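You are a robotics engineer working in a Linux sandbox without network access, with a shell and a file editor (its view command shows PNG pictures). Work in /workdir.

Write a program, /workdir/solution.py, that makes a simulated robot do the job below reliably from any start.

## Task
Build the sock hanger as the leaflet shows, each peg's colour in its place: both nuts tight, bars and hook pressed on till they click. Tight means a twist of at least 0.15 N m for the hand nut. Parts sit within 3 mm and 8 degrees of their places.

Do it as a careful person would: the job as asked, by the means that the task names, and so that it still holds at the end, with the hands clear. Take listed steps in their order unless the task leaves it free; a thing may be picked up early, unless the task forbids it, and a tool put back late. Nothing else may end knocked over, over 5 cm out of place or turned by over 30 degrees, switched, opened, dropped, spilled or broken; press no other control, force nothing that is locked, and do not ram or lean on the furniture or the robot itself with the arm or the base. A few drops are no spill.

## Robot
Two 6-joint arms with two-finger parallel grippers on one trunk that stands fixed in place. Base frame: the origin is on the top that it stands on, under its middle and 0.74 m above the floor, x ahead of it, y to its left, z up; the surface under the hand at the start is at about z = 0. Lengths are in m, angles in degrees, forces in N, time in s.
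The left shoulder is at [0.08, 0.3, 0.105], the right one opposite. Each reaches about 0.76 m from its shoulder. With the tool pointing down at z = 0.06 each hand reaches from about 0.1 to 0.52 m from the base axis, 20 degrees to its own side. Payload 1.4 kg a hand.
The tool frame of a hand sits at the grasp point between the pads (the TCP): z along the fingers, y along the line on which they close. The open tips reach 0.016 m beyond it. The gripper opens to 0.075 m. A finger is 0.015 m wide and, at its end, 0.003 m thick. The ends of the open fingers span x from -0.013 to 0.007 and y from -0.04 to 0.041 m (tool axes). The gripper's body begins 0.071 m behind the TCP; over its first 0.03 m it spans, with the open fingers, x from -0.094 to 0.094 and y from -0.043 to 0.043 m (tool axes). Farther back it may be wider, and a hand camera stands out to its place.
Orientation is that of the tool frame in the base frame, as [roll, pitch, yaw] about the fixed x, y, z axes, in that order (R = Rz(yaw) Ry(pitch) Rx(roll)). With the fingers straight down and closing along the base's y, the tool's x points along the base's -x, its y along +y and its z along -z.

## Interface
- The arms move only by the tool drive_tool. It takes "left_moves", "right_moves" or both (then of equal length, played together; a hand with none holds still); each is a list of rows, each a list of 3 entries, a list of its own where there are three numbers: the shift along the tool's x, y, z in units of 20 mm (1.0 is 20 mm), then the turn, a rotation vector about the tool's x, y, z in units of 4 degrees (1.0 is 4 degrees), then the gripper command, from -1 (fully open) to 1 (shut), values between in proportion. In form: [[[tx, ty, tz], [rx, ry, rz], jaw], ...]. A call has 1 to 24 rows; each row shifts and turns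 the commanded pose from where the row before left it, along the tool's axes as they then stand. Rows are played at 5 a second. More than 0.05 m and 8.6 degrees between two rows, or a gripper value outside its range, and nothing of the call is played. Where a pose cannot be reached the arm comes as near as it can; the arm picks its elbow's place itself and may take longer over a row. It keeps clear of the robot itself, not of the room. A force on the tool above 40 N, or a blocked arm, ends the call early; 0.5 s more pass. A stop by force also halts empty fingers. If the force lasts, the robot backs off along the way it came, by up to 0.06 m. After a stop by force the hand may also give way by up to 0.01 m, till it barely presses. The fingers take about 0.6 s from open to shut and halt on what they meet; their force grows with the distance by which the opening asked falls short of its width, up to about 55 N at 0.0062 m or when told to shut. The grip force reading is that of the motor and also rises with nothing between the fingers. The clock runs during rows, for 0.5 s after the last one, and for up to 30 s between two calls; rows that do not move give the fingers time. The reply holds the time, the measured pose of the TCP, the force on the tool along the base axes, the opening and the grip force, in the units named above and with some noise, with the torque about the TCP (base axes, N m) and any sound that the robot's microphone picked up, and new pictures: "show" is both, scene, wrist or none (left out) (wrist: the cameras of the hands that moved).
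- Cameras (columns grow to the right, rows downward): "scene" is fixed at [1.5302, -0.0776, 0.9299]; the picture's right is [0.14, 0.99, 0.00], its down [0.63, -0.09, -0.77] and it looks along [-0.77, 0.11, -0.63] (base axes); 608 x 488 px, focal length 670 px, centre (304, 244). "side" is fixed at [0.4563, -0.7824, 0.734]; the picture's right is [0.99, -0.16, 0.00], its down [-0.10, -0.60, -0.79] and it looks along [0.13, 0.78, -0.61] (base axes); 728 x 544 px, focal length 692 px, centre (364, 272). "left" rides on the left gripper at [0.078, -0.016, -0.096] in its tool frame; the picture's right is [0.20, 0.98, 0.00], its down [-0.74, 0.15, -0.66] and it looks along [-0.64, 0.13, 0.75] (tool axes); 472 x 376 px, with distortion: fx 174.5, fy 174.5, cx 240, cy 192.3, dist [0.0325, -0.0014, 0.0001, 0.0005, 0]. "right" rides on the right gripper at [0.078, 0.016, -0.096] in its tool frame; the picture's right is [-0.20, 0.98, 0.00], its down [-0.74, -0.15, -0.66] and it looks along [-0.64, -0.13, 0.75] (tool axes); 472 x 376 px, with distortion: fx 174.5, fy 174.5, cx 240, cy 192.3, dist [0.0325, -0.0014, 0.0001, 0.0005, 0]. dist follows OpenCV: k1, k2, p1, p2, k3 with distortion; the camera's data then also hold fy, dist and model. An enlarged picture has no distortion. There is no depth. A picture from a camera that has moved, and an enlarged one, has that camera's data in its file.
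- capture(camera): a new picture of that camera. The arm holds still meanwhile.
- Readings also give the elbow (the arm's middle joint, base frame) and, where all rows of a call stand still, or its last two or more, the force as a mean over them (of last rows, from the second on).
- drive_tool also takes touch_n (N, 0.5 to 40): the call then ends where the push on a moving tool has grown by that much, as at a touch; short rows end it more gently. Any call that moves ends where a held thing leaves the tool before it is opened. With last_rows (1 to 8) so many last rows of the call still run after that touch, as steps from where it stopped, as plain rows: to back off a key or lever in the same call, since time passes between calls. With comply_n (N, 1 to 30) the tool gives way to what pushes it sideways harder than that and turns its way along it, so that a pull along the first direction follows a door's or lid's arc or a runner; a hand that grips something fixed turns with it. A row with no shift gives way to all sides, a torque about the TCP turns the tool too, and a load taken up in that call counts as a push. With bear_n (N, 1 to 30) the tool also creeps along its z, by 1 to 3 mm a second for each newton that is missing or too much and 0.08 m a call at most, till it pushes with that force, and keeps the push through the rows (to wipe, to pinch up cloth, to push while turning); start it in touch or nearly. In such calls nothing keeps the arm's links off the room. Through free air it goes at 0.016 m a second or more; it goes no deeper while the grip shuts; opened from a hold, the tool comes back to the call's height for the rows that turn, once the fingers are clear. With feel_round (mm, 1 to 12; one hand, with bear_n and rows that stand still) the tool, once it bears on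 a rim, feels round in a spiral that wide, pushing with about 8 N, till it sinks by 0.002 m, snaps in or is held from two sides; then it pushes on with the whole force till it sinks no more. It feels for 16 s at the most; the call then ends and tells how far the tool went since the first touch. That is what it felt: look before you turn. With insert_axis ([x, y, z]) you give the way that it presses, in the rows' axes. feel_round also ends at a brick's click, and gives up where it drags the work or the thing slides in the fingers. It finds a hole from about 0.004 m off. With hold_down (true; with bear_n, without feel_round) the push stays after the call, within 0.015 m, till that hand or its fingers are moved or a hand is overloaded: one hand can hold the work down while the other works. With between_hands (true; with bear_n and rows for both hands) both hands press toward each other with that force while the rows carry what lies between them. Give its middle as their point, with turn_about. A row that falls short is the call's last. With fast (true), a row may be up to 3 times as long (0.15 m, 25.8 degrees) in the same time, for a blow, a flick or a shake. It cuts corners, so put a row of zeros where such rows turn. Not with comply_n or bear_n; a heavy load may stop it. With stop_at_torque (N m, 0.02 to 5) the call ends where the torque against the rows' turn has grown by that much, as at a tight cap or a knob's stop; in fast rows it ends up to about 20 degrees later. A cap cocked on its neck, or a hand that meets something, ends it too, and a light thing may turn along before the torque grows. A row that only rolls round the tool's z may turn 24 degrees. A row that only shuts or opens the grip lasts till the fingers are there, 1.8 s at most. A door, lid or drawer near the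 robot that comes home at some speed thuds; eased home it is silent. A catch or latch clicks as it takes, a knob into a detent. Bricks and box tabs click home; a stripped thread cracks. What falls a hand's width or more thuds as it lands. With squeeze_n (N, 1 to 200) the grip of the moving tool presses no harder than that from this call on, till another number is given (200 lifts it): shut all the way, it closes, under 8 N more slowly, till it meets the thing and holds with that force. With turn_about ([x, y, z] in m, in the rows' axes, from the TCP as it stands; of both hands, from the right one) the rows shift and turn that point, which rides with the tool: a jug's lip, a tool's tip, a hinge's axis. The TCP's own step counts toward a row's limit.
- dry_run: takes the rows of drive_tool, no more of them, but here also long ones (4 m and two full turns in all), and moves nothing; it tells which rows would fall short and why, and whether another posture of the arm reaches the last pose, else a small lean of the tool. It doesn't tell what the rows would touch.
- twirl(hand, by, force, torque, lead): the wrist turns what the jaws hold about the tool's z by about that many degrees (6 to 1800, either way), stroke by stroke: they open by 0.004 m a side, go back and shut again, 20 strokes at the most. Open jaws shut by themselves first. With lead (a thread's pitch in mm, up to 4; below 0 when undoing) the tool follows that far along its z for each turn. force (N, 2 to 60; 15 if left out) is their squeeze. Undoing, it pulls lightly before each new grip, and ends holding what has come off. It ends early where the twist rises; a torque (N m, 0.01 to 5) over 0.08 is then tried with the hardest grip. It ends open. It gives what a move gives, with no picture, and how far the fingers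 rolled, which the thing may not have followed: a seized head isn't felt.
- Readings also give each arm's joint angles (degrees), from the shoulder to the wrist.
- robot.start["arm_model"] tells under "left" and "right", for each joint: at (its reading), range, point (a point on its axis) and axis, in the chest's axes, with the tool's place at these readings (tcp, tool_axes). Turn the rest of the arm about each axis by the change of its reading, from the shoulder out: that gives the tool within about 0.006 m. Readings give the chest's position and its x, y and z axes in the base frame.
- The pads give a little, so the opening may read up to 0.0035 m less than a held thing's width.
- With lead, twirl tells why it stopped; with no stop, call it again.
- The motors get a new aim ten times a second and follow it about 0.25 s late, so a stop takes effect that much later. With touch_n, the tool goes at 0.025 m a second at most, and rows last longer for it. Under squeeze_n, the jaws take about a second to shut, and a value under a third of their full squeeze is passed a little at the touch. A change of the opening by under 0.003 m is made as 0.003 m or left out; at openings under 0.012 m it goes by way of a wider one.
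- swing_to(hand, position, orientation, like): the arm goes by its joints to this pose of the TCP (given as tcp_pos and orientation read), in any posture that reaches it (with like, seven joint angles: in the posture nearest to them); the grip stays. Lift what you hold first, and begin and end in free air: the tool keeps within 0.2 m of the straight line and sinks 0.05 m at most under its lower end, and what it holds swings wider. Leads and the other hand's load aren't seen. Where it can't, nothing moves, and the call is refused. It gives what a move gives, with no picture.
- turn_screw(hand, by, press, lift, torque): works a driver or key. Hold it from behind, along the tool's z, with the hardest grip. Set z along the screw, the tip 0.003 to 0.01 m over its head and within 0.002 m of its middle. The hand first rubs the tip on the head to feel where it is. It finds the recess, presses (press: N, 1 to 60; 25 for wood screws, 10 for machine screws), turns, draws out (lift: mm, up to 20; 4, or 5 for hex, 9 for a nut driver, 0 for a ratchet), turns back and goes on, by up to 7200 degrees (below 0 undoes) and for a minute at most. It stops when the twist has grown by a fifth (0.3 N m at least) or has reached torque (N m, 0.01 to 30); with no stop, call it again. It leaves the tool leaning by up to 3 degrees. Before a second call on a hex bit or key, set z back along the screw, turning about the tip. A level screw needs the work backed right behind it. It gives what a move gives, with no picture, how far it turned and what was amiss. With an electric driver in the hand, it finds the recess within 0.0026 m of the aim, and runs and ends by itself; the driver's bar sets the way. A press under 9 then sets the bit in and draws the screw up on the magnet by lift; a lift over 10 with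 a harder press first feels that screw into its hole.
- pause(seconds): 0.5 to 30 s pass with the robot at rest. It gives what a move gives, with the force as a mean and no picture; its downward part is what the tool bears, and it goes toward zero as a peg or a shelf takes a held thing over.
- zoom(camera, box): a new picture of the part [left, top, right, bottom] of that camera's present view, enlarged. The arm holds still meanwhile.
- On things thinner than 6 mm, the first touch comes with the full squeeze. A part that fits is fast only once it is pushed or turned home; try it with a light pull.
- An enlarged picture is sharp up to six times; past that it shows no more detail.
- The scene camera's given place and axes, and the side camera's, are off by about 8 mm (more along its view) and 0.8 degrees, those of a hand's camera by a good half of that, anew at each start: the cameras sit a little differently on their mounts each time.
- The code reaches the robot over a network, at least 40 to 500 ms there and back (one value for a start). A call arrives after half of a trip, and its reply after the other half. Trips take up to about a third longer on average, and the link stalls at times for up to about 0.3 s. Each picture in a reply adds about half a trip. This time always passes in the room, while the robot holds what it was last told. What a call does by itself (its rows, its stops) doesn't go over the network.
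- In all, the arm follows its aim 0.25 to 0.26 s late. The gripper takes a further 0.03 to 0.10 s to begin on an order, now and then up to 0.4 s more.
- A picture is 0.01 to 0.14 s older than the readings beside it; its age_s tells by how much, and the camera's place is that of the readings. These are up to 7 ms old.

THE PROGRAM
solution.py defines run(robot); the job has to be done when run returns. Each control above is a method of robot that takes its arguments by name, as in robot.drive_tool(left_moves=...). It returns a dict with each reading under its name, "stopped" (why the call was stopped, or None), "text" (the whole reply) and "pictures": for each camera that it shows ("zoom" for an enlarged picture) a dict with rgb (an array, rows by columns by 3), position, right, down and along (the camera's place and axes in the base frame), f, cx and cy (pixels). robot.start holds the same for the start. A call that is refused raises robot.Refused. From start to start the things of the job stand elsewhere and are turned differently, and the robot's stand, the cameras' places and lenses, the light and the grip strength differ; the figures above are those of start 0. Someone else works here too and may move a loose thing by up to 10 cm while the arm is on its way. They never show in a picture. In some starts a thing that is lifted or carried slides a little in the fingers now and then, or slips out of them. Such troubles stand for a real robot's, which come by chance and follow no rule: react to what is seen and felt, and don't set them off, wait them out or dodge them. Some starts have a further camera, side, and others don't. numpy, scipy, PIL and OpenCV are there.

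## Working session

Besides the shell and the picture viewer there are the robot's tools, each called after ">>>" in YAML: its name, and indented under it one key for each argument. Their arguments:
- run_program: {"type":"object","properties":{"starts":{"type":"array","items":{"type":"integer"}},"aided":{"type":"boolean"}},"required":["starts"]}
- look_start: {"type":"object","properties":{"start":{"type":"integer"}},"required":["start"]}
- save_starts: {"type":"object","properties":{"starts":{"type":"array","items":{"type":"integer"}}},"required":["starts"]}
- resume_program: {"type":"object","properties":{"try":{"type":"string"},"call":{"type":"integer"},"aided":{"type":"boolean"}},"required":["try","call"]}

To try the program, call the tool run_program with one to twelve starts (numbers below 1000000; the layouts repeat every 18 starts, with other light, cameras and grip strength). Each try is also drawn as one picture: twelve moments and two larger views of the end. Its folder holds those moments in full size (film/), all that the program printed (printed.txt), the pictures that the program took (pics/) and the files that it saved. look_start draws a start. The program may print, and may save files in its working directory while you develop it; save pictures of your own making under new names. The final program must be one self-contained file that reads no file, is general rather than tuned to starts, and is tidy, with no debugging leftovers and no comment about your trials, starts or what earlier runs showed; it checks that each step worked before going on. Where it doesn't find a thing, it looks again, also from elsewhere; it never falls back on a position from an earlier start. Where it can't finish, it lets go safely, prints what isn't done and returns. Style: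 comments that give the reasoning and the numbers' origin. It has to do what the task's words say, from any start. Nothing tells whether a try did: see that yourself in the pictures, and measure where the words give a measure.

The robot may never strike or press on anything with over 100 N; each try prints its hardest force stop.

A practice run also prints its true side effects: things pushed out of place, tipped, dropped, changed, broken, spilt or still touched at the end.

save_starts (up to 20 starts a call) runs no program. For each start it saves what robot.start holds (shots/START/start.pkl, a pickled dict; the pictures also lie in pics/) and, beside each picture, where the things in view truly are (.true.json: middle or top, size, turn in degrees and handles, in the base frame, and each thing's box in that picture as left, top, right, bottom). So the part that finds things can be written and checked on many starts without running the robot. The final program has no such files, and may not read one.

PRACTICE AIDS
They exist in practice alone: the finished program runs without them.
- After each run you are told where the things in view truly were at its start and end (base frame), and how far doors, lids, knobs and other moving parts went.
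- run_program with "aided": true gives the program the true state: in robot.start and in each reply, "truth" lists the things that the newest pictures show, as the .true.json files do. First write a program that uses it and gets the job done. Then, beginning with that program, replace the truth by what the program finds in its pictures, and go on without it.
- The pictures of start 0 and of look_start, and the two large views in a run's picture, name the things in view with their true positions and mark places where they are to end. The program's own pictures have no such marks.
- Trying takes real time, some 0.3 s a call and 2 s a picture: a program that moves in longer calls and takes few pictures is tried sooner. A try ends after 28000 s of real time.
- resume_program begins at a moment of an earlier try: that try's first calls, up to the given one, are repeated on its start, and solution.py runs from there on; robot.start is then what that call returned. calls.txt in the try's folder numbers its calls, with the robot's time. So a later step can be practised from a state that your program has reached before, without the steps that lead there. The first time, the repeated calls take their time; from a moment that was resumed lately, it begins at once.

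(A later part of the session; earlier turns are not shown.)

```bash
cd /workdir; cat src/80_handling.py
```

```text
# ---------------------------------------------------------------- taking and placing

class Hold:
    """A way to hold a part, in the part's frame: the tool's pose once the jaws are shut (T), while
    they are open (reach) and before it goes in (hover), and the part's width there."""

    def __init__(self, T, width, cost=0.0, reach=None, hover=None):
        self.T, self.width, self.cost = T, width, cost
        self.reach = T if reach is None else reach
        self.hover = shift(z=0.022) @ self.reach @ shift(z=-0.008) if hover is None else hover
        self.opening = max(width + 14 * MM, 0.02)


def grasp(point, heading, tilt):
    """The tool's pose that has the fingers' lowest corner at about this point (mm). Steep fingers
    cover more of the part when that corner lies back a little, flat ones when it lies ahead."""
    ahead = rot_z(heading * DEG)[:, 0] * 0.2 * (tilt - 45)
    return pose(pointing(heading * DEG, tilt * DEG), (point + ahead) * MM) @ shift(-6 * MM, 0, -TIP * MM)


def holds(point, width, headings, cost=0.0, askew=(0,)):
    """Holds at a point of a part. Coming a little askew adds to the reach; the jaws then turn the part."""
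    return [Hold(grasp(point, h, t), width * MM, cost + 0.03 * abs(t - 35) + 0.15 * abs(a), grasp(point, h + a, t))
            for h in headings for a in askew for t in range(11, 72, 3)]


def leaflet_holds():
    """Holds on the board's top edge, with the fingers slanting along it."""
    out = []
    for tilt in range(56, 76, 3):
        for x in range(-40, 41, 10):
            T = pose(pointing(0, tilt * DEG), np.array([x, -BOARD / 2, LEAFLET_SLOPE - 12]) * MM)
            hover = shift(0, -0.003, 0.03) @ T @ pose(rot_y(-5 * DEG) @ rot_z(-12 * DEG))
            out.append(Hold(LEAFLET_BOARD @ T, BOARD * MM, 0.02 * abs(x) + 0.02 * tilt, hover=LEAFLET_BOARD @ hover))
            out[-1].opening = 0.045
    return out


def bar_holds():
    """Beside the hub, so that the fingers stay clear of the spine, or by an eye where the arm is too short for that."""
    return [hold for side in (-1, 1) for y, width in ((26, 12.9), (37, 12.9), (48, 12.9), (85, 19.7))
            for hold in holds(np.array([0, side * y, 2]), width, [-side * 90], y / 60, (0, -3, 3, -6, 6))]


def peg_holds():
    point = np.array([0, 0, 2])
    return holds(point, 13.7, (-90, 90), askew=(0, -5, 5)) + holds(point, 23.6, (0, 180), askew=(0, -5, 5))


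def round_holds(floor, width, headings=range(0, 360, 10)):
    return holds(np.array([0, 0, floor]), width, headings)


HOLDS = {'bar': bar_holds(), 'post': round_holds(22, 15), 'nut': round_holds(8, 22), 'leaflet': leaflet_holds(),
         'hook': round_holds(4, 22, [h + turn for h in (0, 180) for turn in range(-30, 31, 10)]),
         **dict.fromkeys(('blue', 'yellow', 'red'), peg_holds())}


HUB_HOLDS = holds(np.array([0, 0, 5]), 17, (-90, 90))
SPINE_DOUBT = spread((1, 0.4, 0.4), (0.4, 0.15, 0.15))


class Handling(Cell):
    # --- looking

    def sight(self, camera, part):
        """How many points of a part's outline a fixed camera would show, enlarged."""
        width, height = 6 * camera.size
        picture = {'rgb': np.broadcast_to(0, (height, width, 3)), 'f': 6 * camera.f, 'cx': width / 2, 'cy': height / 2}
        return Outline(View(picture, camera.frame), part, self.scene(), 6).plain.sum()

    def look(self, arm, region, free=(), witness=None):
        """Fits the hand and the free things to its camera's view of a region, and to the view of
        the fixed camera that shows most of the `witness`: the one lacks depth, the other detail."""
        views = [self.snap(arm.camera, region)]
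        if witness is not None:
            views.append(self.snap(max(self.fixed, key=lambda camera: self.sight(camera, witness)), region))
        return self.fit(views, list(free), [thing for thing in self.things if thing in free or thing is not self.leaflet])

    # --- planning

    def strain(self, arm, tools, opening, ignore=()):
        """A cost for standing at these poses: it grows near a joint's stop, near things, and as
        the elbow straightens, where the hand's height scatters most."""
        joints = arm.joints(np.array(tools))
        margin = arm.kin.margin(joints).min()
        gap = self.gaps(arm, joints, opening, ignore, reach=0.012).min() if margin > 0 else 0
        if gap <= 0:
            return math.inf
        return (6 * DEG / margin) ** 2 + (4 * MM / gap) ** 2 + (40 * DEG / (joints[0, 2] - FOREARM_BEND)) ** 2

    def choose(self, arm, part, goals, rise, entry, choices=None):
        """The least cost, with its hold and goal, of taking a part and putting it at one of the goals.
        It has to go straight up by `rise` at the start, and straight down by `entry` at the end."""
        best, T = (math.inf, None, None), part.world()
        choices = sorted(HOLDS[part.name] if choices is None else choices, key=lambda hold: hold.cost)
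        reached = arm.kin.margin(arm.joints(shift(z=rise) @ T @ np.array([hold.reach for hold in choices]))) > 0
        for hold in np.array(choices)[reached]:
            if hold.cost + 1 > best[0]:
                break
            if part.shape.gap(apply(hold.T, arm.palm_skin)).min() < 2 * MM:
                continue
            here = hold.cost + self.strain(arm, [T @ hold.reach, T @ hold.hover], hold.opening, [part])
            for rank, goal in enumerate(goals if here < best[0] else ()):
                tools = [goal @ hold.T, goal @ hold.hover, shift(z=entry) @ goal @ hold.T]
                cost = here + self.strain(arm, tools, hold.opening, [part]) + 0.05 * rank
                if cost < best[0]:
                    best = (cost, hold, goal)
        return best

    # --- taking

    def attach(self, arm, part, hold):
        """The pads centre the part and square it up; along their faces it stays as it lay."""
        miss = pose_step(part.world() @ hold.reach, arm.hand.T) * (1, 0, 1, 0, 1, 0)
        part.T, part.parent, arm.load = inv(step_pose(hold.T, miss)), arm.hand, part

    def detach(self, arm, parent=None):
        part, arm.load = arm.load, None
        part.T, part.parent = part.world() if parent is None else inv(parent.world()) @ part.world(), parent
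        arm.bear()

    def carrying(self, arm, T):
        """The tool's pose that has the load at T."""
        return T @ inv(arm.load.T)

    def grip(self, arm, part, hold):
        self.travel(arm, part.world() @ hold.hover, hold.opening)
        region = cube((part.world() @ hold.T)[:3, 3], 0.06)
        loose = part if part.parent is None else self.spine
        loose.cov = spread((2, 2, 0.5), (0.3, 0.3, 1.5)) if loose is part else SPINE_DOUBT
        self.look(arm, region, [loose]).keep()
        T = part.world() @ hold.reach
        arm.slide(shift(z=5 * MM) @ T)
        self.look(arm, region).keep()
        arm.settle(T)
        say('  grip', (arm.hand.T - T)[:3, 3] @ KIT[:3, :3] * 1e3)
        arm.set_jaws(0)
        if abs(arm.width + 1.7 * MM - hold.width) > 2.5 * MM:
            raise Trouble(f'the jaws did not close on the {part.name}')

    def take(self, arm, part, hold, rise):
        self.grip(arm, part, hold)
        self.attach(arm, part, hold)
        arm.slide(shift(z=rise) @ arm.hand.T)

    # --- placing

    def watch(self, arm, base, point, doubt=1.0):
        """Finds the load in the hand, and the hand against the thing that it is to go on."""
        part = arm.load
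        part.cov, base.cov = spread(doubt, doubt), SPINE_DOUBT
        return self.look(arm, cube(point, 0.045), [part, base], part)

    def enter(self, arm, base, goal, entry, catch, depth):
        """Lowers the load till it is `depth` into its place; it first meets the base `entry` above
        the goal, and goes in where it comes down within `catch` (x, y) of the middle.
        The arm is so soft that a miss does no harm, and tells where the opening is not."""
        def over(height, aside=(0, 0)):
            return self.carrying(arm, base.world() @ shift(*aside, entry + height) @ goal)

        def stands():
            return (inv(base.world()) @ arm.load.world())[:3, 3] - goal[:3, 3] - entry * UP

        mouth = apply(base.world() @ goal, 0.5 * entry * UP)
        self.travel(arm, over(0.02))
        self.watch(arm, base, mouth, 2.5).keep()
        guesses, odds = self.random.normal(0, 0.6 * MM, (300, 2)), np.ones(300)

        def caught(points):
            return np.prod(1 / (1 + np.exp(np.minimum((np.abs(points[:, None] - guesses) - catch) / (0.15 * MM), 30))), 2)

        aside = np.zeros(2)
        for attempt in range(10):
            arm.nudge(over(6 * MM, aside))
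            if attempt % 2 == 0:
                self.watch(arm, base, mouth).keep()
            say('  over', stands() * 1e3, 'aside', aside * 1e3)
            arm.nudge(over(-depth, aside), free=False)
            say('  peck', stands() * 1e3, arm.force)
            if stands()[2] < -0.55 * depth:
                return
            odds *= 1.03 - caught(stands()[None, :2])[0]
            aside = guesses[np.argmax(caught(guesses) @ odds)]
        raise Trouble(f'the {arm.load.name} did not go in')

    def let_go(self, arm, hold, parent=None):
        back = arm.hand.T @ inv(hold.T) @ hold.hover
        arm.set_jaws(hold.opening)
        self.detach(arm, parent)
        arm.slide(back)

    def bear_down(self, arm, point, most=33):
        """Pushes what the jaws hold straight down at a point, ever harder, till it clicks.
        The foam tray gives about 1.2 mm a newton, and 11 mm at the most."""
        T = arm.hand.T

        def push(force):
            arm.bear(force * UP, apply(inv(T), point))
            reply = arm.nudge(shift(z=-np.clip(1.2 * (force - 2), 0, 11) * MM) @ T, free=False)
            say('  push', force, (arm.hand.T - T)[:3, 3] @ KIT[:3, :3] * 1e3, arm.force, [line for line in reply['text'].split('\n') if not line.startswith(('left', 'right', 'chest', 'time'))])
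            return reply

        for force in range(5, most + 1, 4):
            reply = push(force)
            if 'click' in reply['text'] or reply['stopped']:
                break
        for force in (9, 3, 0):
            push(force)
        return 'click' in reply['text']

    def drag_spine(self, arm, x):
        """Slides the spine, by something on it that the jaws hold, to this place along its cradle."""
        along, hand = self.tray.world()[:3, 0], inv(self.spine.world()) @ arm.hand.T
        for attempt in range(5):
            way = x - (inv(self.tray.world()) @ self.spine.world())[0, 3]
            say('  drag', way * 1e3, arm.force, pose_step(at(0, 0, 88), self.spine.T) * MMD)
            if abs(way) < (3 if x else 1) * MM:
                return
            before, T = arm.hand.T, shift(*way * along) @ self.spine.world() @ hand
            arm.slide(T, 0.25, free=False) if abs(way) > 8 * MM else arm.nudge(T, free=False)
            self.spine.T = shift(*along * (along @ (arm.hand.T - before)[:3, 3])) @ self.spine.T
            self.spine.cov = spread((2, 0.4, 0.6), (0.5, 0.3, 0.15))
            self.look(arm, cube(arm.hand.T[:3, 3], 0.08), [self.spine], self.spine).keep()
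```

```bash
cd /workdir; cat src/10_math.py src/20_shape.py src/30_vision.py
```

```text
import math

import cv2
import numpy as np
from scipy.linalg import block_diag
from scipy.spatial.transform import Rotation

MM = 0.001
DEG = math.pi / 180
UP = np.array([0.0, 0.0, 1.0])


# ---------------------------------------------------------------- poses

def pose(rot=None, pos=None):
    out = np.eye(4)
    if rot is not None:
        out[:3, :3] = rot
    if pos is not None:
        out[:3, 3] = pos
    return out


def shift(x=0.0, y=0.0, z=0.0):
    return pose(pos=(x, y, z))


def inv(T):
    return pose(T[:3, :3].T, -T[:3, :3].T @ T[:3, 3])


def apply(T, points):
    return np.asarray(points, float) @ T[:3, :3].T + T[:3, 3]


def rot_exp(vector):
    return cv2.Rodrigues(np.asarray(vector, float))[0]


def rot_log(rot):
    return Rotation.from_matrix(rot).as_rotvec()


def rot_x(angle):
    return rot_exp((angle, 0, 0))


def rot_y(angle):
    return rot_exp((0, angle, 0))


def rot_z(angle):
    return rot_exp((0, 0, angle))


def step_pose(T, step):
    """T shifted by step[:3] and turned by step[3:], both along its own axes."""
    return T @ pose(rot_exp(step[3:]), step[:3])


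def pose_step(A, B):
    """The step that step_pose needs to get from A to B."""
    D = inv(A) @ B
    return np.r_[D[:3, 3], rot_log(D[:3, :3])]


def blend(A, B, part):
    return step_pose(A, part * pose_step(A, B))


def yaw_of(T):
    return math.atan2(T[1, 0], T[0, 0])


def lean_of(T):
    return math.acos(min(1.0, T[2, 2]))


def wrap(angle, period=2 * math.pi):
    return (angle + period / 2) % period - period / 2


def unit(vectors):
    return vectors / np.maximum(np.linalg.norm(vectors, axis=-1, keepdims=True), 1e-12)


def spread(shift_mm, turn_deg):
    """Covariance of a pose from standard deviations (one number, or one per axis)."""
    return np.diag(np.r_[np.broadcast_to(shift_mm, 3) * MM, np.broadcast_to(turn_deg, 3) * DEG] ** 2)


# ---------------------------------------------------------------- shapes

# Surface colours as the cameras show them in even light (RGB).
PAINT = {'mat': (68, 68, 76), 'table': (195, 192, 184), 'white': (215, 215, 218),
         'teal': (45, 145, 145), 'wood': (165, 122, 72), 'orange': (210, 112, 40),
         'brass': (170, 135, 40), 'grey': (120, 125, 138), 'blue': (40, 95, 190),
         'yellow': (195, 168, 40), 'red': (180, 42, 46), 'black': (26, 26, 27),
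         'steel': (105, 105, 108), 'hole': (35, 25, 20), 'paper': (205, 203, 200),
         'clear': (0, 0, 0)}  # clear things are in the arms' way, but hide nothing
PAINTS = list(PAINT)


class Solid:
    """A convex piece between two like polygons, with its edges rounded by `r`.
    `lines` says which edges are looked for in pictures: all, the outline or none."""

    def __init__(self, low, high, paint, r=0.0, lines='all'):
        low, high = np.asarray(low, float), np.asarray(high, float)
        n, nxt = len(low), np.roll(np.arange(len(low)), -1)
        self.corners = np.r_[low, high]
        middle = self.corners.mean(0)
        normals = unit(np.r_[np.cross(high[nxt] - low, high - low[nxt]),
                             [np.cross(ring - middle, ring[nxt] - middle).sum(0) for ring in (low, high)]])
        centres = np.r_[(low + low[nxt] + high + high[nxt]) / 4, [low.mean(0), high.mean(0)]]
        normals *= np.sign(np.sum(normals * (centres - middle), 1))[:, None]
        self.planes = np.c_[normals, (self.corners @ normals.T).max(0) + r]
        sides = normals[:n]
        self.a, self.b = np.r_[low, high, low[nxt]], np.r_[low[nxt], high[nxt], high[nxt]]
        self.n1 = np.r_[sides, sides, sides]
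        self.n2 = np.r_[np.tile(normals[n], (n, 1)), np.tile(normals[n + 1], (n, 1)), sides[nxt]]
        self.ball = np.r_[middle, np.linalg.norm(self.corners - middle, axis=1).max() + r]
        self.paint, self.r, self.lines = PAINTS.index(paint), r, lines


def oblong(x, y, z):
    return [(x[0], y[0], z), (x[1], y[0], z), (x[1], y[1], z), (x[0], y[1], z)]


def about(middle, width):
    return middle - width / 2, middle + width / 2


def box(x, y, z, paint, r=0.0, lines='all'):
    """A box over the given ranges (mm)."""
    x, y, z = (np.array([min(span) + r, max(span) - r]) * MM for span in (x, y, z))
    return Solid(oblong(x, y, z[0]), oblong(x, y, z[1]), paint, r * MM, lines)


def taper(x0, y0, z0, x1, y1, z1, paint, lines='all'):
    """A piece that runs from one oblong to another (mm)."""
    return Solid(np.array(oblong(x0, y0, z0)) * MM, np.array(oblong(x1, y1, z1)) * MM, paint, 0.0, lines)


def rod(a, b, radius, paint, end_radius=None, sides=20, lines='all'):
    """A round piece from point a to point b (mm)."""
    a, b = np.array(a, float), np.array(b, float)
    axis = unit(b - a)
    e1 = unit(np.cross(axis, (0.0, 1.0, 0.0) if abs(axis[1]) < 0.9 else (1.0, 0.0, 0.0)))
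    angles = np.arange(sides) * 2 * math.pi / sides
    ring = np.outer(np.cos(angles), e1) + np.outer(np.sin(angles), np.cross(axis, e1))
    ring *= 2 / (1 + math.cos(math.pi / sides))
    return Solid((a + radius * ring) * MM, (b + (end_radius or radius) * ring) * MM, paint, 0.0, lines)


class Shape:
    """Solids gathered into arrays, for casting rays, measuring gaps and drawing edges."""

    def __init__(self, solids):
        self.solids = solids
        most = max(len(s.planes) for s in solids)
        self.planes = np.array([s.planes[np.arange(most) % len(s.planes)] for s in solids])
        self.balls = np.array([s.ball for s in solids])
        self.paints = np.array([s.paint for s in solids])
        self.a, self.b, self.n1, self.n2 = (np.concatenate([getattr(s, key) for s in solids])
                                            for key in ('a', 'b', 'n1', 'n2'))
        self.owner = np.concatenate([np.full(len(s.a), i) for i, s in enumerate(solids)])
        self.r = np.array([s.r for s in solids])[self.owner]
        lines = np.array([s.lines for s in solids])[self.owner]
        self.drawn = lines != 'none'
        self.sharp = (lines == 'all') & (np.sum(self.n1 * self.n2, 1) < math.cos(35 * DEG))
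        self.corners = np.concatenate([s.corners for s in solids])
        self.low, self.high = self.corners.min(0) - self.r.max(), self.corners.max(0) + self.r.max()
        self.middle, self.radius = (self.low + self.high) / 2, np.linalg.norm(self.high - self.low) / 2

    def cast(self, origin, rays, skip=None):
        """Distance to, and paint of, the first solid on each unit ray (inf and -1 for none)."""
        to_ball = self.balls[:, :3] - origin
        along = rays @ to_ball.T
        near = (np.sum(to_ball ** 2, 1) - along ** 2 < self.balls[:, 3] ** 2) & (along > -self.balls[:, 3])
        near &= self.paints != PAINTS.index('clear')
        if skip is not None:
            near[np.arange(len(rays)), skip] = False
        ray, solid = np.nonzero(near)
        room = (self.planes[:, :, 3] - self.planes[:, :, :3] @ origin)[solid]
        rate = np.einsum('kpi,ki->kp', self.planes[solid, :, :3], rays[ray])
        at = room / np.where(np.abs(rate) < 1e-9, 1e-9, rate)
        enter = np.where(rate <= -1e-9, at, -np.inf).max(1)
        hit = (enter < np.where(rate > -1e-9, at, np.inf).min(1)) & (enter > 0)
        order = np.argsort(-enter[hit])
        distance, paint = np.full(len(rays), np.inf), np.full(len(rays), -1)
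        distance[ray[hit][order]] = enter[hit][order]
        paint[ray[hit][order]] = self.paints[solid[hit][order]]
        return distance, paint

    def gap(self, points, reach=0.05):
        """Distance of each point from the shape, somewhat short near corners; `reach` at most."""
        flat = points.reshape(-1, 3)
        out = np.full(len(flat), reach)
        close = np.nonzero(np.all((flat > self.low - reach) & (flat < self.high + reach), 1))[0]
        flat = flat[close].T
        for solid in self.solids if len(close) else ():
            out[close] = np.minimum(out[close], (solid.planes[:, :3] @ flat - solid.planes[:, 3:]).max(0))
        return out.reshape(points.shape[:-1])

    def skin(self, spacing):
        """Points on the surface, about `spacing` apart, the corners among them."""
        points = []
        for solid in self.solids:
            low, high = np.split(solid.corners, 2)
            count = int(np.linalg.norm(high - low, axis=1).max() / spacing) + 2
            rings = [low + t * (high - low) for t in np.linspace(0, 1, count)]
            for cap in (low, high):
                count = int(np.linalg.norm(cap - cap.mean(0), axis=1).max() / spacing) + 2
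                rings += [cap.mean(0) + t * (cap - cap.mean(0)) for t in np.linspace(0, 1, count)[:-1]]
            for ring in rings:
                for a, b in zip(ring, np.roll(ring, 1, 0)):
                    points.append(np.linspace(a, b, int(np.linalg.norm(b - a) / spacing) + 1, endpoint=False))
        points = np.concatenate(points)
        points = points[np.argsort(-np.linalg.norm(points - self.middle, axis=1))]
        points = points[self.gap(points) > -self.r.max() - 0.5 * MM]
        return points[np.unique(np.floor(points / (0.8 * spacing)), axis=0, return_index=True)[1]]


# ---------------------------------------------------------------- fitting shapes to pictures

class Frame:
    """A pose that is known only so well (cov), perhaps riding on another frame."""

    def __init__(self, T, cov=None, parent=None, shape=None, name=''):
        self.T, self.cov, self.parent, self.shape, self.name = T, cov, parent, shape, name

    def world(self):
        return self.T if self.parent is None else self.parent.world() @ self.T

    def chain(self):
        return [self] + (self.parent.chain() if self.parent else [])


def colour_features(rgb):
    """Log brightness and two chroma values; shading changes only the first."""
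    rgb = np.asarray(rgb, np.float32) + 14  # the offset keeps the grain of dark areas small
    total = rgb.sum(-1)
    return np.stack([0.5 * np.log(total), 2.2 * (rgb[..., 0] - rgb[..., 2]) / total,
                     1.3 * (2 * rgb[..., 1] - rgb[..., 0] - rgb[..., 2]) / total], -1)


PAINT_FEATURES = colour_features(list(PAINT.values()))


def camera_pose(picture):
    axes = np.array([picture['right'], picture['down'], picture['along']], float).T
    return pose(Rotation.from_matrix(axes).as_matrix(), picture['position'])


class View:
    """A picture without distortion, and the frame of the camera that took it."""

    def __init__(self, picture, eye):
        self.rgb, self.eye = np.asarray(picture['rgb']), eye
        self.f, self.centre = picture['f'], np.array([picture['cx'], picture['cy']]) - 0.5
        self.size = np.array(self.rgb.shape[1::-1])
        self.blurred = {}

    def features(self, blur):
        if blur not in self.blurred:
            self.blurred[blur] = colour_features(cv2.GaussianBlur(self.rgb.astype(np.float32), (0, 0), blur))
        return self.blurred[blur]

    def pixels(self, points):
        local = apply(inv(self.eye.world()), points)
        return self.centre + self.f * local[..., :2] / np.maximum(local[..., 2:], 1e-3)

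    def rays(self, pixels):
        flat = (np.asarray(pixels, float) - self.centre) / self.f
        return unit(np.concatenate([flat, np.ones_like(flat[..., :1])], -1)) @ self.eye.world()[:3, :3].T

    def shows(self, body):
        """Whether the ball round a body reaches into the picture."""
        x, y, z = apply(inv(self.eye.world()) @ body.world(), body.shape.middle)
        low, high = -self.centre / self.f, (self.size - self.centre) / self.f
        inside = np.r_[(x, y) - low * z, high * z - (x, y)] / np.hypot(1, np.r_[low, high])
        return min(inside.min(), z) > -body.shape.radius

    def on_level(self, pixels, height):
        rays, origin = self.rays(pixels), self.eye.world()[:3, 3]
        return origin + rays * (height - origin[2]) / rays[..., 2:]


def first_hits(bodies, origin, rays, own=None, skip=None):
    distance, paint = np.full(len(rays), np.inf), np.full(len(rays), -1)
    for body in bodies:
        T = body.world()
        start = (origin - T[:3, 3]) @ T[:3, :3]
        to_middle = T[:3, :3] @ (body.shape.middle - start)
        beside = to_middle @ to_middle - np.maximum(rays @ to_middle, 0) ** 2
        near = np.nonzero(beside < body.shape.radius ** 2)[0]
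        if len(near):
            d, p = body.shape.cast(start, rays[near] @ T[:3, :3], skip[near] if body is own else None)
            paint[near], distance[near] = np.where(d < distance[near], p, paint[near]), np.minimum(d, distance[near])
    return distance, paint


class Outline:
    """Points along those edges of a body that a view should show, with the colour step
    that is to be expected across each."""

    def __init__(self, view, body, scene, spacing):
        self.view, self.body = view, body
        shape, to_body = body.shape, inv(body.world()) @ view.eye.world()
        eye, to_cam = to_body[:3, 3], inv(to_body)
        sight = (shape.a + shape.b) / 2 - eye
        front1, front2 = np.sum(shape.n1 * sight, 1) < 0, np.sum(shape.n2 * sight, 1) < 0
        edges = np.nonzero(shape.drawn & ((front1 != front2) | (front1 & shape.sharp)))[0]
        a, b = apply(to_cam, shape.a[edges]), apply(to_cam, shape.b[edges])

        # Cut the edges to the field of view, then space the points evenly in the picture.
        low, high = (4 - view.centre) / view.f, (view.size - 5 - view.centre) / view.f
        walls = np.array([[1, 0, -low[0]], [-1, 0, high[0]], [0, 1, -low[1]], [0, -1, high[1]], [0, 0, 1]]).T
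        room_a, room_b = (p @ walls - [0, 0, 0, 0, 0.015] for p in (a, b))
        cut = room_a / np.where(room_a == room_b, 1e-12, room_a - room_b)
        t0, t1 = np.where(room_a < 0, cut, 0).max(1), np.where(room_b < 0, cut, 1).min(1)
        keep = (t0 < t1) & ~((room_a < 0) & (room_b < 0)).any(1)
        edges, a, b, t0, t1 = edges[keep], a[keep], b[keep], t0[keep], t1[keep]
        a, b = a + t0[:, None] * (b - a), a + t1[:, None] * (b - a)
        length = view.f * np.linalg.norm(a[:, :2] / a[:, 2:] - b[:, :2] / b[:, 2:], axis=1)
        count = np.floor(length / spacing + (edges * 0.618) % 1).astype(int)
        which = np.repeat(np.arange(len(edges)), count)
        s = (np.arange(len(which)) - np.repeat(np.cumsum(count) - count, count) + 0.5) / count[which]
        s = s * a[which, 2] / (s * a[which, 2] + (1 - s) * b[which, 2])
        edge, t = edges[which], t0[which] + s * (t1 - t0)[which]

        # A rounded edge shows where the line of sight grazes it; a crease shows at its crest.
        run = shape.b[edge] - shape.a[edge]
        core = shape.a[edge] + t[:, None] * run
        crest = unit(shape.n1[edge] + shape.n2[edge])
        out = unit(np.cross(run, core - eye))
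        out *= np.where(np.sum(out * crest, 1) < 0, -1, 1)[:, None]
        rim = (front1 != front2)[edge]
        bulge = np.where(rim[:, None], out, crest)
        local = core + shape.r[edge, None] * bulge
        sight = (local - eye) @ body.world()[:3, :3].T
        distance = np.linalg.norm(sight, axis=1)
        behind, paint = first_hits(scene, view.eye.world()[:3, 3], unit(sight), body, shape.owner[edge])
        own = shape.paints[shape.owner[edge]]
        slack = 0.8 * MM + 1.5 * shape.r[edge]
        seen = (behind > distance - slack) & ~((behind < distance + slack) & (paint == own))

        # Shading can reverse a small step in brightness, but hardly a large one, nor one in hue.
        step = np.where((rim & (paint >= 0))[:, None], PAINT_FEATURES[paint] - PAINT_FEATURES[own], 0)
        step[:, 1:] = np.where((rim & (paint < 0))[:, None], -PAINT_FEATURES[own, 1:], step[:, 1:])
        hued = np.linalg.norm(step[:, 1:], axis=1) > 0.3
        step[:, 0] *= np.where(hued, 0.2, np.abs(step[:, 0]) > 0.3)
        step[~hued, 1:] = 0
        self.step = unit(step)[seen]
        self.plain = (rim & (paint != own))[seen]
        self.local, self.edge, self.t, self.bulge = local[seen], edge[seen], t[seen], bulge[seen]
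        normal = (out @ to_cam[:3, :3].T)[seen]
        self.normal = unit(normal[:, :2])
        self.start = view.pixels(apply(body.world(), self.local))

    def offsets(self):
        """How far each point lies outside the place where it was drawn (pixels)."""
        return np.sum((self.view.pixels(apply(self.body.world(), self.local)) - self.start) * self.normal, 1)

    def gradient(self):
        """The change of the offsets as the points move along the base axes."""
        eye = self.view.eye.world()
        cam = apply(inv(eye) @ self.body.world(), self.local)
        rate = np.c_[self.normal, -np.sum(self.normal * cam[:, :2], 1) / cam[:, 2]] * self.view.f / cam[:, 2:]
        return rate @ eye[:3, :3].T

    def jacobian(self, free):
        points, rate = apply(self.body.world(), self.local), self.gradient()
        out = np.zeros((len(points), 6 * len(free)))
        for i, frame in enumerate(free):
            sign = (frame in self.body.chain()) - (frame in self.view.eye.chain())
            if sign:
                T = frame.world()
                out[:, 6 * i:6 * i + 6] = sign * np.c_[rate @ T[:3, :3], np.cross(points - T[:3, 3], rate) @ T[:3, :3]]
        return out

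    def profile(self, steps, pitch, blur):
        """How much the picture looks like each point's edge, at `steps` places to either side."""
        along = np.arange(-steps - 1, steps + 2) * pitch
        total = 0
        for aside in (-1.5, 0.0, 1.5):
            at = (self.start + aside * pitch * self.normal[:, ::-1] * (1, -1))[:, None] + along[:, None] * self.normal[:, None]
            total = total + cv2.remap(self.view.features(blur), at.astype(np.float32), None, cv2.INTER_LINEAR,
                                      borderMode=cv2.BORDER_REPLICATE)
        slope = (total[:, 2:] - total[:, :-2]) * (blur + 0.7) / (6 * pitch)
        size = np.linalg.norm(slope, axis=2)
        agree = np.einsum('nsk,nk->ns', slope, self.step)
        known = self.step.any(1)[:, None]
        return np.where(known, np.clip(agree, 0, None) * 0.6 + 0.4 * size * (agree > 0), 0.6 * size)


def edge_score(strength):
    return strength / (strength + 0.04)  # a slope of 0.04 is a faint edge, some four times the grain


def edge_peaks(strength, pitch, most=4):
    """Places (pixels) and strengths of the best few edges in each profile."""
    mid, before, after = strength[:, 1:-1], strength[:, :-2], strength[:, 2:]
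    peak = np.where((mid > before) & (mid >= after) & (mid > 0.012), mid, 0)
    best = np.argsort(-peak, 1)[:, :most]
    mid, before, after, peak = (np.take_along_axis(v, best, 1) for v in (mid, before, after, peak))
    fine = 0.5 * (before - after) / np.minimum(before - 2 * mid + after, -1e-9)
    return (best + 1 - strength.shape[1] // 2 + np.clip(fine, -0.5, 0.5)) * pitch, peak


class Fit:
    """Moves the free frames, within their uncertainty, till the bodies' edges lie on edges
    in the views. `scene` is all that can hide them or lie behind them."""

    NOISE = 1.2  # pixels; more than an edge's scatter, since neighbouring points err alike

    def __init__(self, views, bodies, scene, free):
        self.views, self.bodies, self.scene, self.free = views, bodies, scene, free
        self.priors = [frame.T.copy() for frame in free]
        self.prior_cov = np.zeros((6 * len(free),) * 2)
        for i, frame in enumerate(free):
            self.prior_cov[6 * i:6 * i + 6, 6 * i:6 * i + 6] = frame.cov
        self.prior_info = np.linalg.inv(self.prior_cov)
        self.cov, self.outlines, self.matched = self.prior_cov, [], {}
        self.random = np.random.default_rng(0)

    def draw(self, spacing):
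        drawn = []
        for view in self.views:
            scene = [body for body in self.scene if view.shows(body)]
            drawn += [Outline(view, body, scene, spacing) for body in self.bodies if body in scene]
        self.outlines = [o for o in drawn if len(o.local)]
        return bool(self.outlines)

    def strayed(self):
        return np.concatenate([pose_step(prior, frame.T) for prior, frame in zip(self.priors, self.free)])

    def move(self, step):
        for i, frame in enumerate(self.free):
            frame.T = step_pose(frame.T, step[6 * i:6 * i + 6])

    def jacobian(self):
        return np.concatenate([o.jacobian(self.free) for o in self.outlines])

    def search(self, scale):
        """Tries many poses at random and closes in on the best; this gets past wrong edges
        that would trap the refinement. Returns how widely it looked (pixels)."""
        if not self.draw(9):
            return 0.0
        J, cov = self.jacobian(), self.prior_cov * scale ** 2
        width = float(np.clip(3 * np.percentile(np.sqrt(np.sum(J @ cov * J, 1)), 80), 4, 90))
        pitch = max(1.0, width / 24)
        steps = int(width / pitch) + 2
        strength = np.concatenate([o.profile(steps, pitch, round(max(1.0, 0.7 * pitch), 1)) for o in self.outlines])
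        some = self.random.permutation(len(J))[:500]
        J, score = (J[some] / pitch).astype(np.float32), edge_score(strength[some]).astype(np.float32)
        score -= score.mean(1, keepdims=True)
        score[:, [0, -1]] = 0
        mean, strayed, rows = np.zeros(len(cov)), self.strayed(), np.arange(len(J)) * score.shape[1]
        for soften in (3.0, 2.2, 1.6, 1.2, 0.9, 0.6, 0.4):
            soft = cv2.GaussianBlur(score, (2 * int(3 * soften) + 3, 1), soften).ravel()
            trials = mean + self.random.standard_normal((1200, len(cov))) @ np.linalg.cholesky(cov).T
            at = np.clip(trials.astype(np.float32) @ J.T + steps + 0.5, 0, 2 * steps).astype(np.int32)
            far = np.sum((trials + strayed) @ self.prior_info * (trials + strayed), 1)
            best = trials[np.argsort(0.1 * far - soft[at + rows].sum(1))[:40]]
            mean, cov = best[:15].mean(0), 1.2 * np.cov(best.T) + 0.08 * cov
        self.move(mean)
        return width

    def refine(self, widths):
        """Least squares on the nearest likely edges, with an ever narrower idea of near."""
        if not self.draw(6):
            return
        steps = int(2.5 * widths[0]) + 2
        place, strength = edge_peaks(np.concatenate([o.profile(steps, 1.0, 0.9) for o in self.outlines]), 1.0)
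        merit = edge_score(strength) * np.sqrt(strength / np.maximum(strength[:, :1], 1e-9))
        rows = np.arange(len(place))
        for width in widths:
            J = self.jacobian()
            miss = place - np.concatenate([o.offsets() for o in self.outlines])[:, None]
            likely = merit * np.exp(-0.5 * (miss / width) ** 2)
            pick = likely.argmax(1)
            miss, weight = miss[rows, pick], likely[rows, pick] / self.NOISE ** 2
            self.cov = np.linalg.inv(J.T * weight @ J + self.prior_info)
            self.move(self.cov @ (J.T @ (weight * miss) - self.prior_info @ self.strayed()))
        self.miss, self.weight = miss, weight
        found = np.split((np.abs(miss) < 1.5) & (strength[rows, pick] > 0.02),
                         np.cumsum([len(o.local) for o in self.outlines])[:-1])
        self.matched = {(o.view, o.body): hit[o.plain] for o, hit in zip(self.outlines, found)}

    def solve(self, search=True):
        scale = 1.0
        while search and self.search(scale) > 14 and scale > 0.05:
            scale *= 0.35
        self.refine((4, 3, 2.5, 2))
        self.refine((2, 1.5, 1.2, 1, 1))
        return self

    def support(self, body=None, view=None):
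        """Which share of the expected outline was found, and how many points that is of."""
        hits = [hit for (v, b), hit in self.matched.items() if body in (None, b) and view in (None, v)]
        hits = np.concatenate(hits) if hits else np.zeros(0)
        return (float(hits.mean()) if len(hits) else 0.0), len(hits)

    def cov_of(self, frame):
        i = 6 * self.free.index(frame)
        return self.cov[i:i + 6, i:i + 6]

    def undo(self):
        for frame, prior in zip(self.free, self.priors):
            frame.T = prior.copy()
```

```bash
cd /workdir; cat src/40_kinematics.py src/50_things.py
```

```text
# ---------------------------------------------------------------- kinematics

# Link lengths (m), worked out from the joint axes in arm_model.
SHOULDER, UPPER_ARM, FOREARM, WRIST = 0.02, 0.264, 0.25224, 0.0739
FOREARM_BEND = 13.76 * DEG
TCP_FROM_WRIST = np.array([0.044, 0.0, 0.1664])


def turns(axis, angles):
    """Rotation matrices about x, y or z (0, 1, 2) for an array of angles."""
    out = np.zeros(np.shape(angles) + (3, 3))
    i, j = (axis + 1) % 3, (axis + 2) % 3
    out[..., axis, axis] = 1
    out[..., i, i] = out[..., j, j] = np.cos(angles)
    out[..., j, i], out[..., i, j] = np.sin(angles), -np.sin(angles)
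    return out


def poses(rot, pos):
    rot, pos = np.asarray(rot), np.asarray(pos, float)
    out = np.zeros(np.broadcast_shapes(rot.shape[:-2], pos.shape[:-1]) + (4, 4))
    out[..., :3, :3], out[..., :3, 3], out[..., 3, 3] = rot, pos, 1
    return out


def pointing(heading, tilt, roll=0.0):
    """Tool axes for fingers that lean out of the vertical by `tilt`, toward `heading`."""
    return turns(2, heading) @ turns(1, np.pi - np.asarray(tilt)) @ turns(2, roll)


class Kinematics:
    """Joint vectors hold the six real joints (radians): swing, shoulder, elbow, wrist pitch,
    wrist yaw and roll, signed alike for both arms. All methods take batches."""

    REAL = [0, 1, 3, 4, 5, 6]
    ZERO = np.array([0, 0, 0, 0, 90, 0])

    def __init__(self, model, chest):
        mirror = np.sign(model['axis'][0][2])
        self.signs = np.array([mirror, 1, 1, 1, mirror, mirror])
        self.base = np.add(chest, [*model['point'][0][:2], model['point'][1][2]]).round(3)
        self.low, self.high = np.sort([self.from_reading(side) for side in np.transpose(model['range'])], 0)

    def from_reading(self, angles):
        return (np.asarray(angles, float)[self.REAL] - self.ZERO) * self.signs * DEG

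    def to_reading(self, q):
        return np.insert(q / DEG * self.signs + self.ZERO, 2, 0.0).tolist()

    def chain(self, q):
        """The tool's pose, a point on each joint's axis, and each axis."""
        q = np.moveaxis(np.asarray(q, float), -1, 0)
        swing = turns(2, q[0])
        links = [swing @ turns(1, a) for a in (q[1], q[1] + q[2] - FOREARM_BEND, q[1] + q[2] + q[3])]
        points = [self.base + 0 * swing[..., 0], self.base + SHOULDER * swing[..., 0]]
        for link, length in zip(links, (UPPER_ARM, FOREARM, WRIST)):
            points.append(points[-1] + length * link[..., 2])
        rot = links[2] @ turns(0, q[4]) @ turns(2, q[5])
        axes = [swing[..., 2]] + 3 * [swing[..., 1]] + [links[2][..., 0], rot[..., 2]]
        return poses(rot, points[-1] + rot @ TCP_FROM_WRIST), np.stack(points + points[-1:], -2), np.stack(axes, -2)

    def tool(self, q):
        return self.chain(q)[0]

    def jacobian(self, q, point=None):
        """Shift of a point on the tool (the TCP if left out) and turn, per radian of each joint."""
        T, points, axes = self.chain(q)
        return np.r_[np.cross(axes, (T[:3, 3] if point is None else point) - points).T, axes.T]

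    def joints(self, T):
        """The elbow-up posture for a tool pose; NaN where the arm is too short."""
        rot = T[..., :3, :3]
        wrist = T[..., :3, 3] - rot @ TCP_FROM_WRIST - self.base
        swing = np.arctan2(wrist[..., 1], wrist[..., 0])
        rot = turns(2, -swing) @ rot
        pitch = np.arctan2(rot[..., 0, 2], rot[..., 2, 2]) % (2 * math.pi)
        yaw, roll = -np.arcsin(np.clip(rot[..., 1, 2], -1, 1)), np.arctan2(rot[..., 1, 0], rot[..., 1, 1])
        out = np.hypot(wrist[..., 0], wrist[..., 1]) - SHOULDER - WRIST * np.sin(pitch)
        up = wrist[..., 2] - WRIST * np.cos(pitch)
        cosine = (out ** 2 + up ** 2 - UPPER_ARM ** 2 - FOREARM ** 2) / (2 * UPPER_ARM * FOREARM)
        bend = np.arccos(np.where(np.abs(cosine) < 1, cosine, np.nan))
        shoulder = np.arctan2(out, up) - np.arctan2(FOREARM * np.sin(bend), UPPER_ARM + FOREARM * np.cos(bend))
        elbow = bend + FOREARM_BEND
        return np.stack([swing, shoulder, elbow, pitch - shoulder - elbow, yaw, roll], -1)

    def margin(self, q):
        """How far the nearest joint is from its stop, a straight elbow counted as one (radians)."""
        room = np.minimum(np.minimum(q - self.low, self.high - q).min(-1), q[..., 2] - FOREARM_BEND - 12 * DEG)
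        return np.nan_to_num(room, nan=-1.0)


# ---------------------------------------------------------------- the things and the hand

# All sizes are in mm, measured on enlarged pictures. In the frames of the tray (the mat with
# its wooden holders) and of the spine, x runs along the spine, from the racks to the rails.
SPINE_TOP, MAT_TOP, RACK_TOP, RAIL_TOP = 88, 8, 76, 20
TENONS, STUD, SPINE_EYE, BAR_EYE, BEAM = (80, 135), 38, 170.1, 81.8, 14
TENON_HEIGHT, STUD_HEIGHT, PLATE, COLUMN_TOP, POST_TOP = 10, 24, 7, 46, 59
PEG_LENGTH, PEG_HEAD, NUT_HEIGHT = 58, 15, 22
RACK_ROWS, RACK_PITCH = (-228, -272), 46


def eye(x, y, z, wall, paint):
    return [box(x, (y[0], y[0] + wall), z, paint, 0.7), box(x, (y[1] - wall, y[1]), z, paint, 0.7),
            box((x[0], x[0] + wall), y, z, paint, 0.7), box((x[1] - wall, x[1]), y, z, paint, 0.7)]


def hole(x, z, radius):
    return rod((x, 0, z - 0.1), (x, 0, z + 0.02), radius, 'hole', lines='outline')


def tray_shape():
    solids = [box(about(0, 740), about(0, 255), (-3, MAT_TOP), 'mat', 3.5),
              box(about(0, 860), (-330, 190), (-5, 0), 'table', lines='none')]
    for side in (-1, 1):
        block = about(side * 107.5, 16.2)
        solids += [box(block, about(0, 40.2), (MAT_TOP, SPINE_TOP - BEAM), 'wood', 0.5),
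                   box(block, (10.35, 20.1), (71, 84), 'wood', 0.5), box(block, (-20.1, -10.35), (71, 84), 'wood', 0.5),
                   box((211.7, 358), about(side * 45, 10.6), (MAT_TOP, RAIL_TOP), 'wood', 0.5)]
        solids += [box(about(x, 20), (side * 118, side * 109.8), (MAT_TOP, 74), 'wood', 0.5) for x in RACK_ROWS]
    return Shape(solids + [box(about(x, 20.2), about(0, 236), (68, RACK_TOP), 'wood', 0.5) for x in RACK_ROWS])


def spine_shape():
    solids = [box(about(0, 323), about(0, 20.6), (-BEAM, 0), 'white', 1.9)]
    for side in (-1, 1):
        solids += eye(about(side * SPINE_EYE, 19.4), about(0, 25.4), (-BEAM, 0), 3.7, 'white')
        x = side * STUD
        solids += [rod((x, 0, 0), (x, 0, 22.2), 2.9, 'brass'), rod((x, 0, 22.2), (x, 0, STUD_HEIGHT), 2.9, 'brass', 2)]
        for x in side * np.array(TENONS):
            solids += [box(about(x, 8), about(0, 8), (-1, 8), 'white', lines='outline'),
                       taper(about(x, 8), about(0, 8), 8, about(x, 6.3), about(0, 6.3), TENON_HEIGHT, 'white')]
    return Shape(solids)


def bar_shape():
    solids = [box(about(0, 12.9), about(0, 140), (0, BEAM), 'teal', 1.6),
              box(about(0, 17), about(0, 16.3), (0, BEAM), 'teal', 0.7)]
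    for side in (-1, 1):
        solids += eye(about(0, 19.7), about(side * BAR_EYE, 25.7), (0, BEAM), 4, 'teal')
    return Shape(solids)


def peg_shape(paint):
    widths = [(17.3, 0), (17.3, 16.7), (11.4, 34.8), (13.15, 42.2), (7.65, PEG_LENGTH)]
    return Shape([box(about(0, 13.7), about(0, 23.6), (0, PEG_HEAD), paint, 1.8)] +
                 [taper(about(0, 10.3), about(0, w0), -z0, about(0, 10.3), about(0, w1), -z1, paint)
                  for (w0, z0), (w1, z1) in zip(widths, widths[1:])])


def nut_shape():
    return Shape([rod((0, 0, 0), (0, 0, 7), 7.1, 'steel'), rod((0, 0, 7), (0, 0, 21), 11, 'orange', sides=24),
                  rod((0, 0, 21), (0, 0, NUT_HEIGHT), 11, 'orange', 10.2, sides=24), hole(0, NUT_HEIGHT, 3)])


def post_shape():
    return Shape([box(about(0, 100), about(0, 22.2), (0, PLATE), 'grey', 0.5),
                  rod((0, 0, PLATE), (0, 0, COLUMN_TOP), 7.5, 'grey'), rod((0, 0, COLUMN_TOP), (0, 0, 57.5), 5, 'grey'),
                  rod((0, 0, 57.5), (0, 0, POST_TOP), 5, 'grey', 4.1), hole(-STUD, PLATE, 3.4), hole(STUD, PLATE, 3.4)])


def hook_shape():
    bend = [(19.2 * math.cos(a), 0, 58.4 + 19.2 * math.sin(a)) for a in np.linspace(239.5, -21, 11) * DEG]
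    wire = [(0, 0, 20.5), (0, 0, 33.2)] + bend
    return Shape([rod((0, 0, 0), (0, 0, 20.5), 11, 'white')] +
                 [rod(a, b, 4, 'white', sides=12, lines='outline') for a, b in zip(wire, wire[1:])])


# The leaflet's frame lies under the middle of its front edge, with y to the reader.
LEAFLET_WIDTH, LEAFLET_SLOPE, LEAFLET_DEPTH, BOARD = 423, 301, 191, 3
LEAFLET_BOARD = pose(rot_x(30 * DEG), (0, 0, 4 * MM))


def leaflet_shape():
    board = box(about(0, LEAFLET_WIDTH), (-BOARD, 0), (0, LEAFLET_SLOPE), 'paper')
    return Shape([Solid(*np.split(apply(LEAFLET_BOARD, board.corners), 2), 'paper', lines='outline'),
                  box(about(0, 420), (-LEAFLET_DEPTH, -3), (0, 4), 'paper', lines='outline'),
                  *(taper(about(x, 3), (-182, -4), 4, about(x, 3), about(-117, 3), 196, 'paper', 'none') for x in (-130, 130))])


SHAPES = {'tray': tray_shape(), 'spine': spine_shape(), 'bar': bar_shape(), 'nut': nut_shape(),
          'post': post_shape(), 'hook': hook_shape(), 'leaflet': leaflet_shape(),
          **{paint: peg_shape(paint) for paint in ('blue', 'yellow', 'red')}}
SKINS = {name: shape.skin(0.03 if name == 'leaflet' else 0.008) for name, shape in SHAPES.items() if name != 'tray'}

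# Sections of a finger along the tool's z: z, both ends in x, inner and outer face from the pad.
FINGER = [(13, -5.2, 6, 0.1, 2.1), (11, -7.3, 6.4, 0.2, 2.4), (-3, -19.8, 6.4, 0.4, 4.6),
          (-17, -32.5, 6.6, 1.2, 7.7), (-31, -44.5, 6.5, 2, 13.9), (-45, -61.6, 7, 3.3, 19.6),
          (-58, -95, 5, 4, 28), (-69, -95, 5, 4, 28)]
TIP, FULL_OPENING = 16, 75 * MM  # the tips touch things a little beyond where they are seen to end


def finger_shape(side):
    rings = [np.array(oblong((x0, x1), (side * y0, side * y1), z)) * MM for z, x0, x1, y0, y1 in FINGER]
    return Shape([Solid(a, b, 'black', lines='outline' if b[0, 2] > -50 * MM else 'none')
                  for a, b in zip(rings, rings[1:])])


def palm_shape(mount):
    """The gripper's body, and the camera on its stalk: a 20 mm cube just behind the lens."""
    cube = box(about(0, 21), about(0, 21), about(-15.5, 21), 'black').corners
    return Shape([box((-95, 7), about(0, 90), (-88, -67), 'black', lines='none'),
                  rod((-44, 0, -88), (-44, 0, -195), 28.2, 'black', lines='outline'),
                  rod((-20, 0, -116), apply(mount, cube.mean(0)) / MM, 6, 'black', sides=4, lines='none'),
                  Solid(*np.split(apply(mount, cube), 2), 'black', lines='none')])


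FINGER_SHAPES = {side: finger_shape(side) for side in (-1, 1)}
FINGER_SKINS = {side: np.r_[FINGER_SHAPES[side].skin(11 * MM),
                            np.array([(x, side * y, TIP) for x in (-5, 6) for y in (0, 3)]) * MM] for side in (-1, 1)}

# The arm's three links and its foot as round bars, and the post between the arms.
LINK_RADIUS = 0.046
LINK_SHAPES = [Shape([rod((0, 0, -30), (0, 0, length / MM + 30), LINK_RADIUS / MM, 'white', sides=8, lines='none')])
               for length in (UPPER_ARM, FOREARM, WRIST)]
FOOT_SHAPE = Shape([rod((0, 0, -105), (0, 0, 0), 42, 'black', sides=8, lines='none'),
                    box(about(0, 76), about(0, 204), (-105, -35), 'clear', lines='none')])
TRUNK_SHAPE = Shape([rod((0, 0, z0), (0, 0, z1), r0, 'black', r1, sides=12, lines='none')
                     for z0, z1, r0, r1 in ((0, 50, 51, 51), (50, 115, 46, 27), (115, 900, 22, 22))])
```

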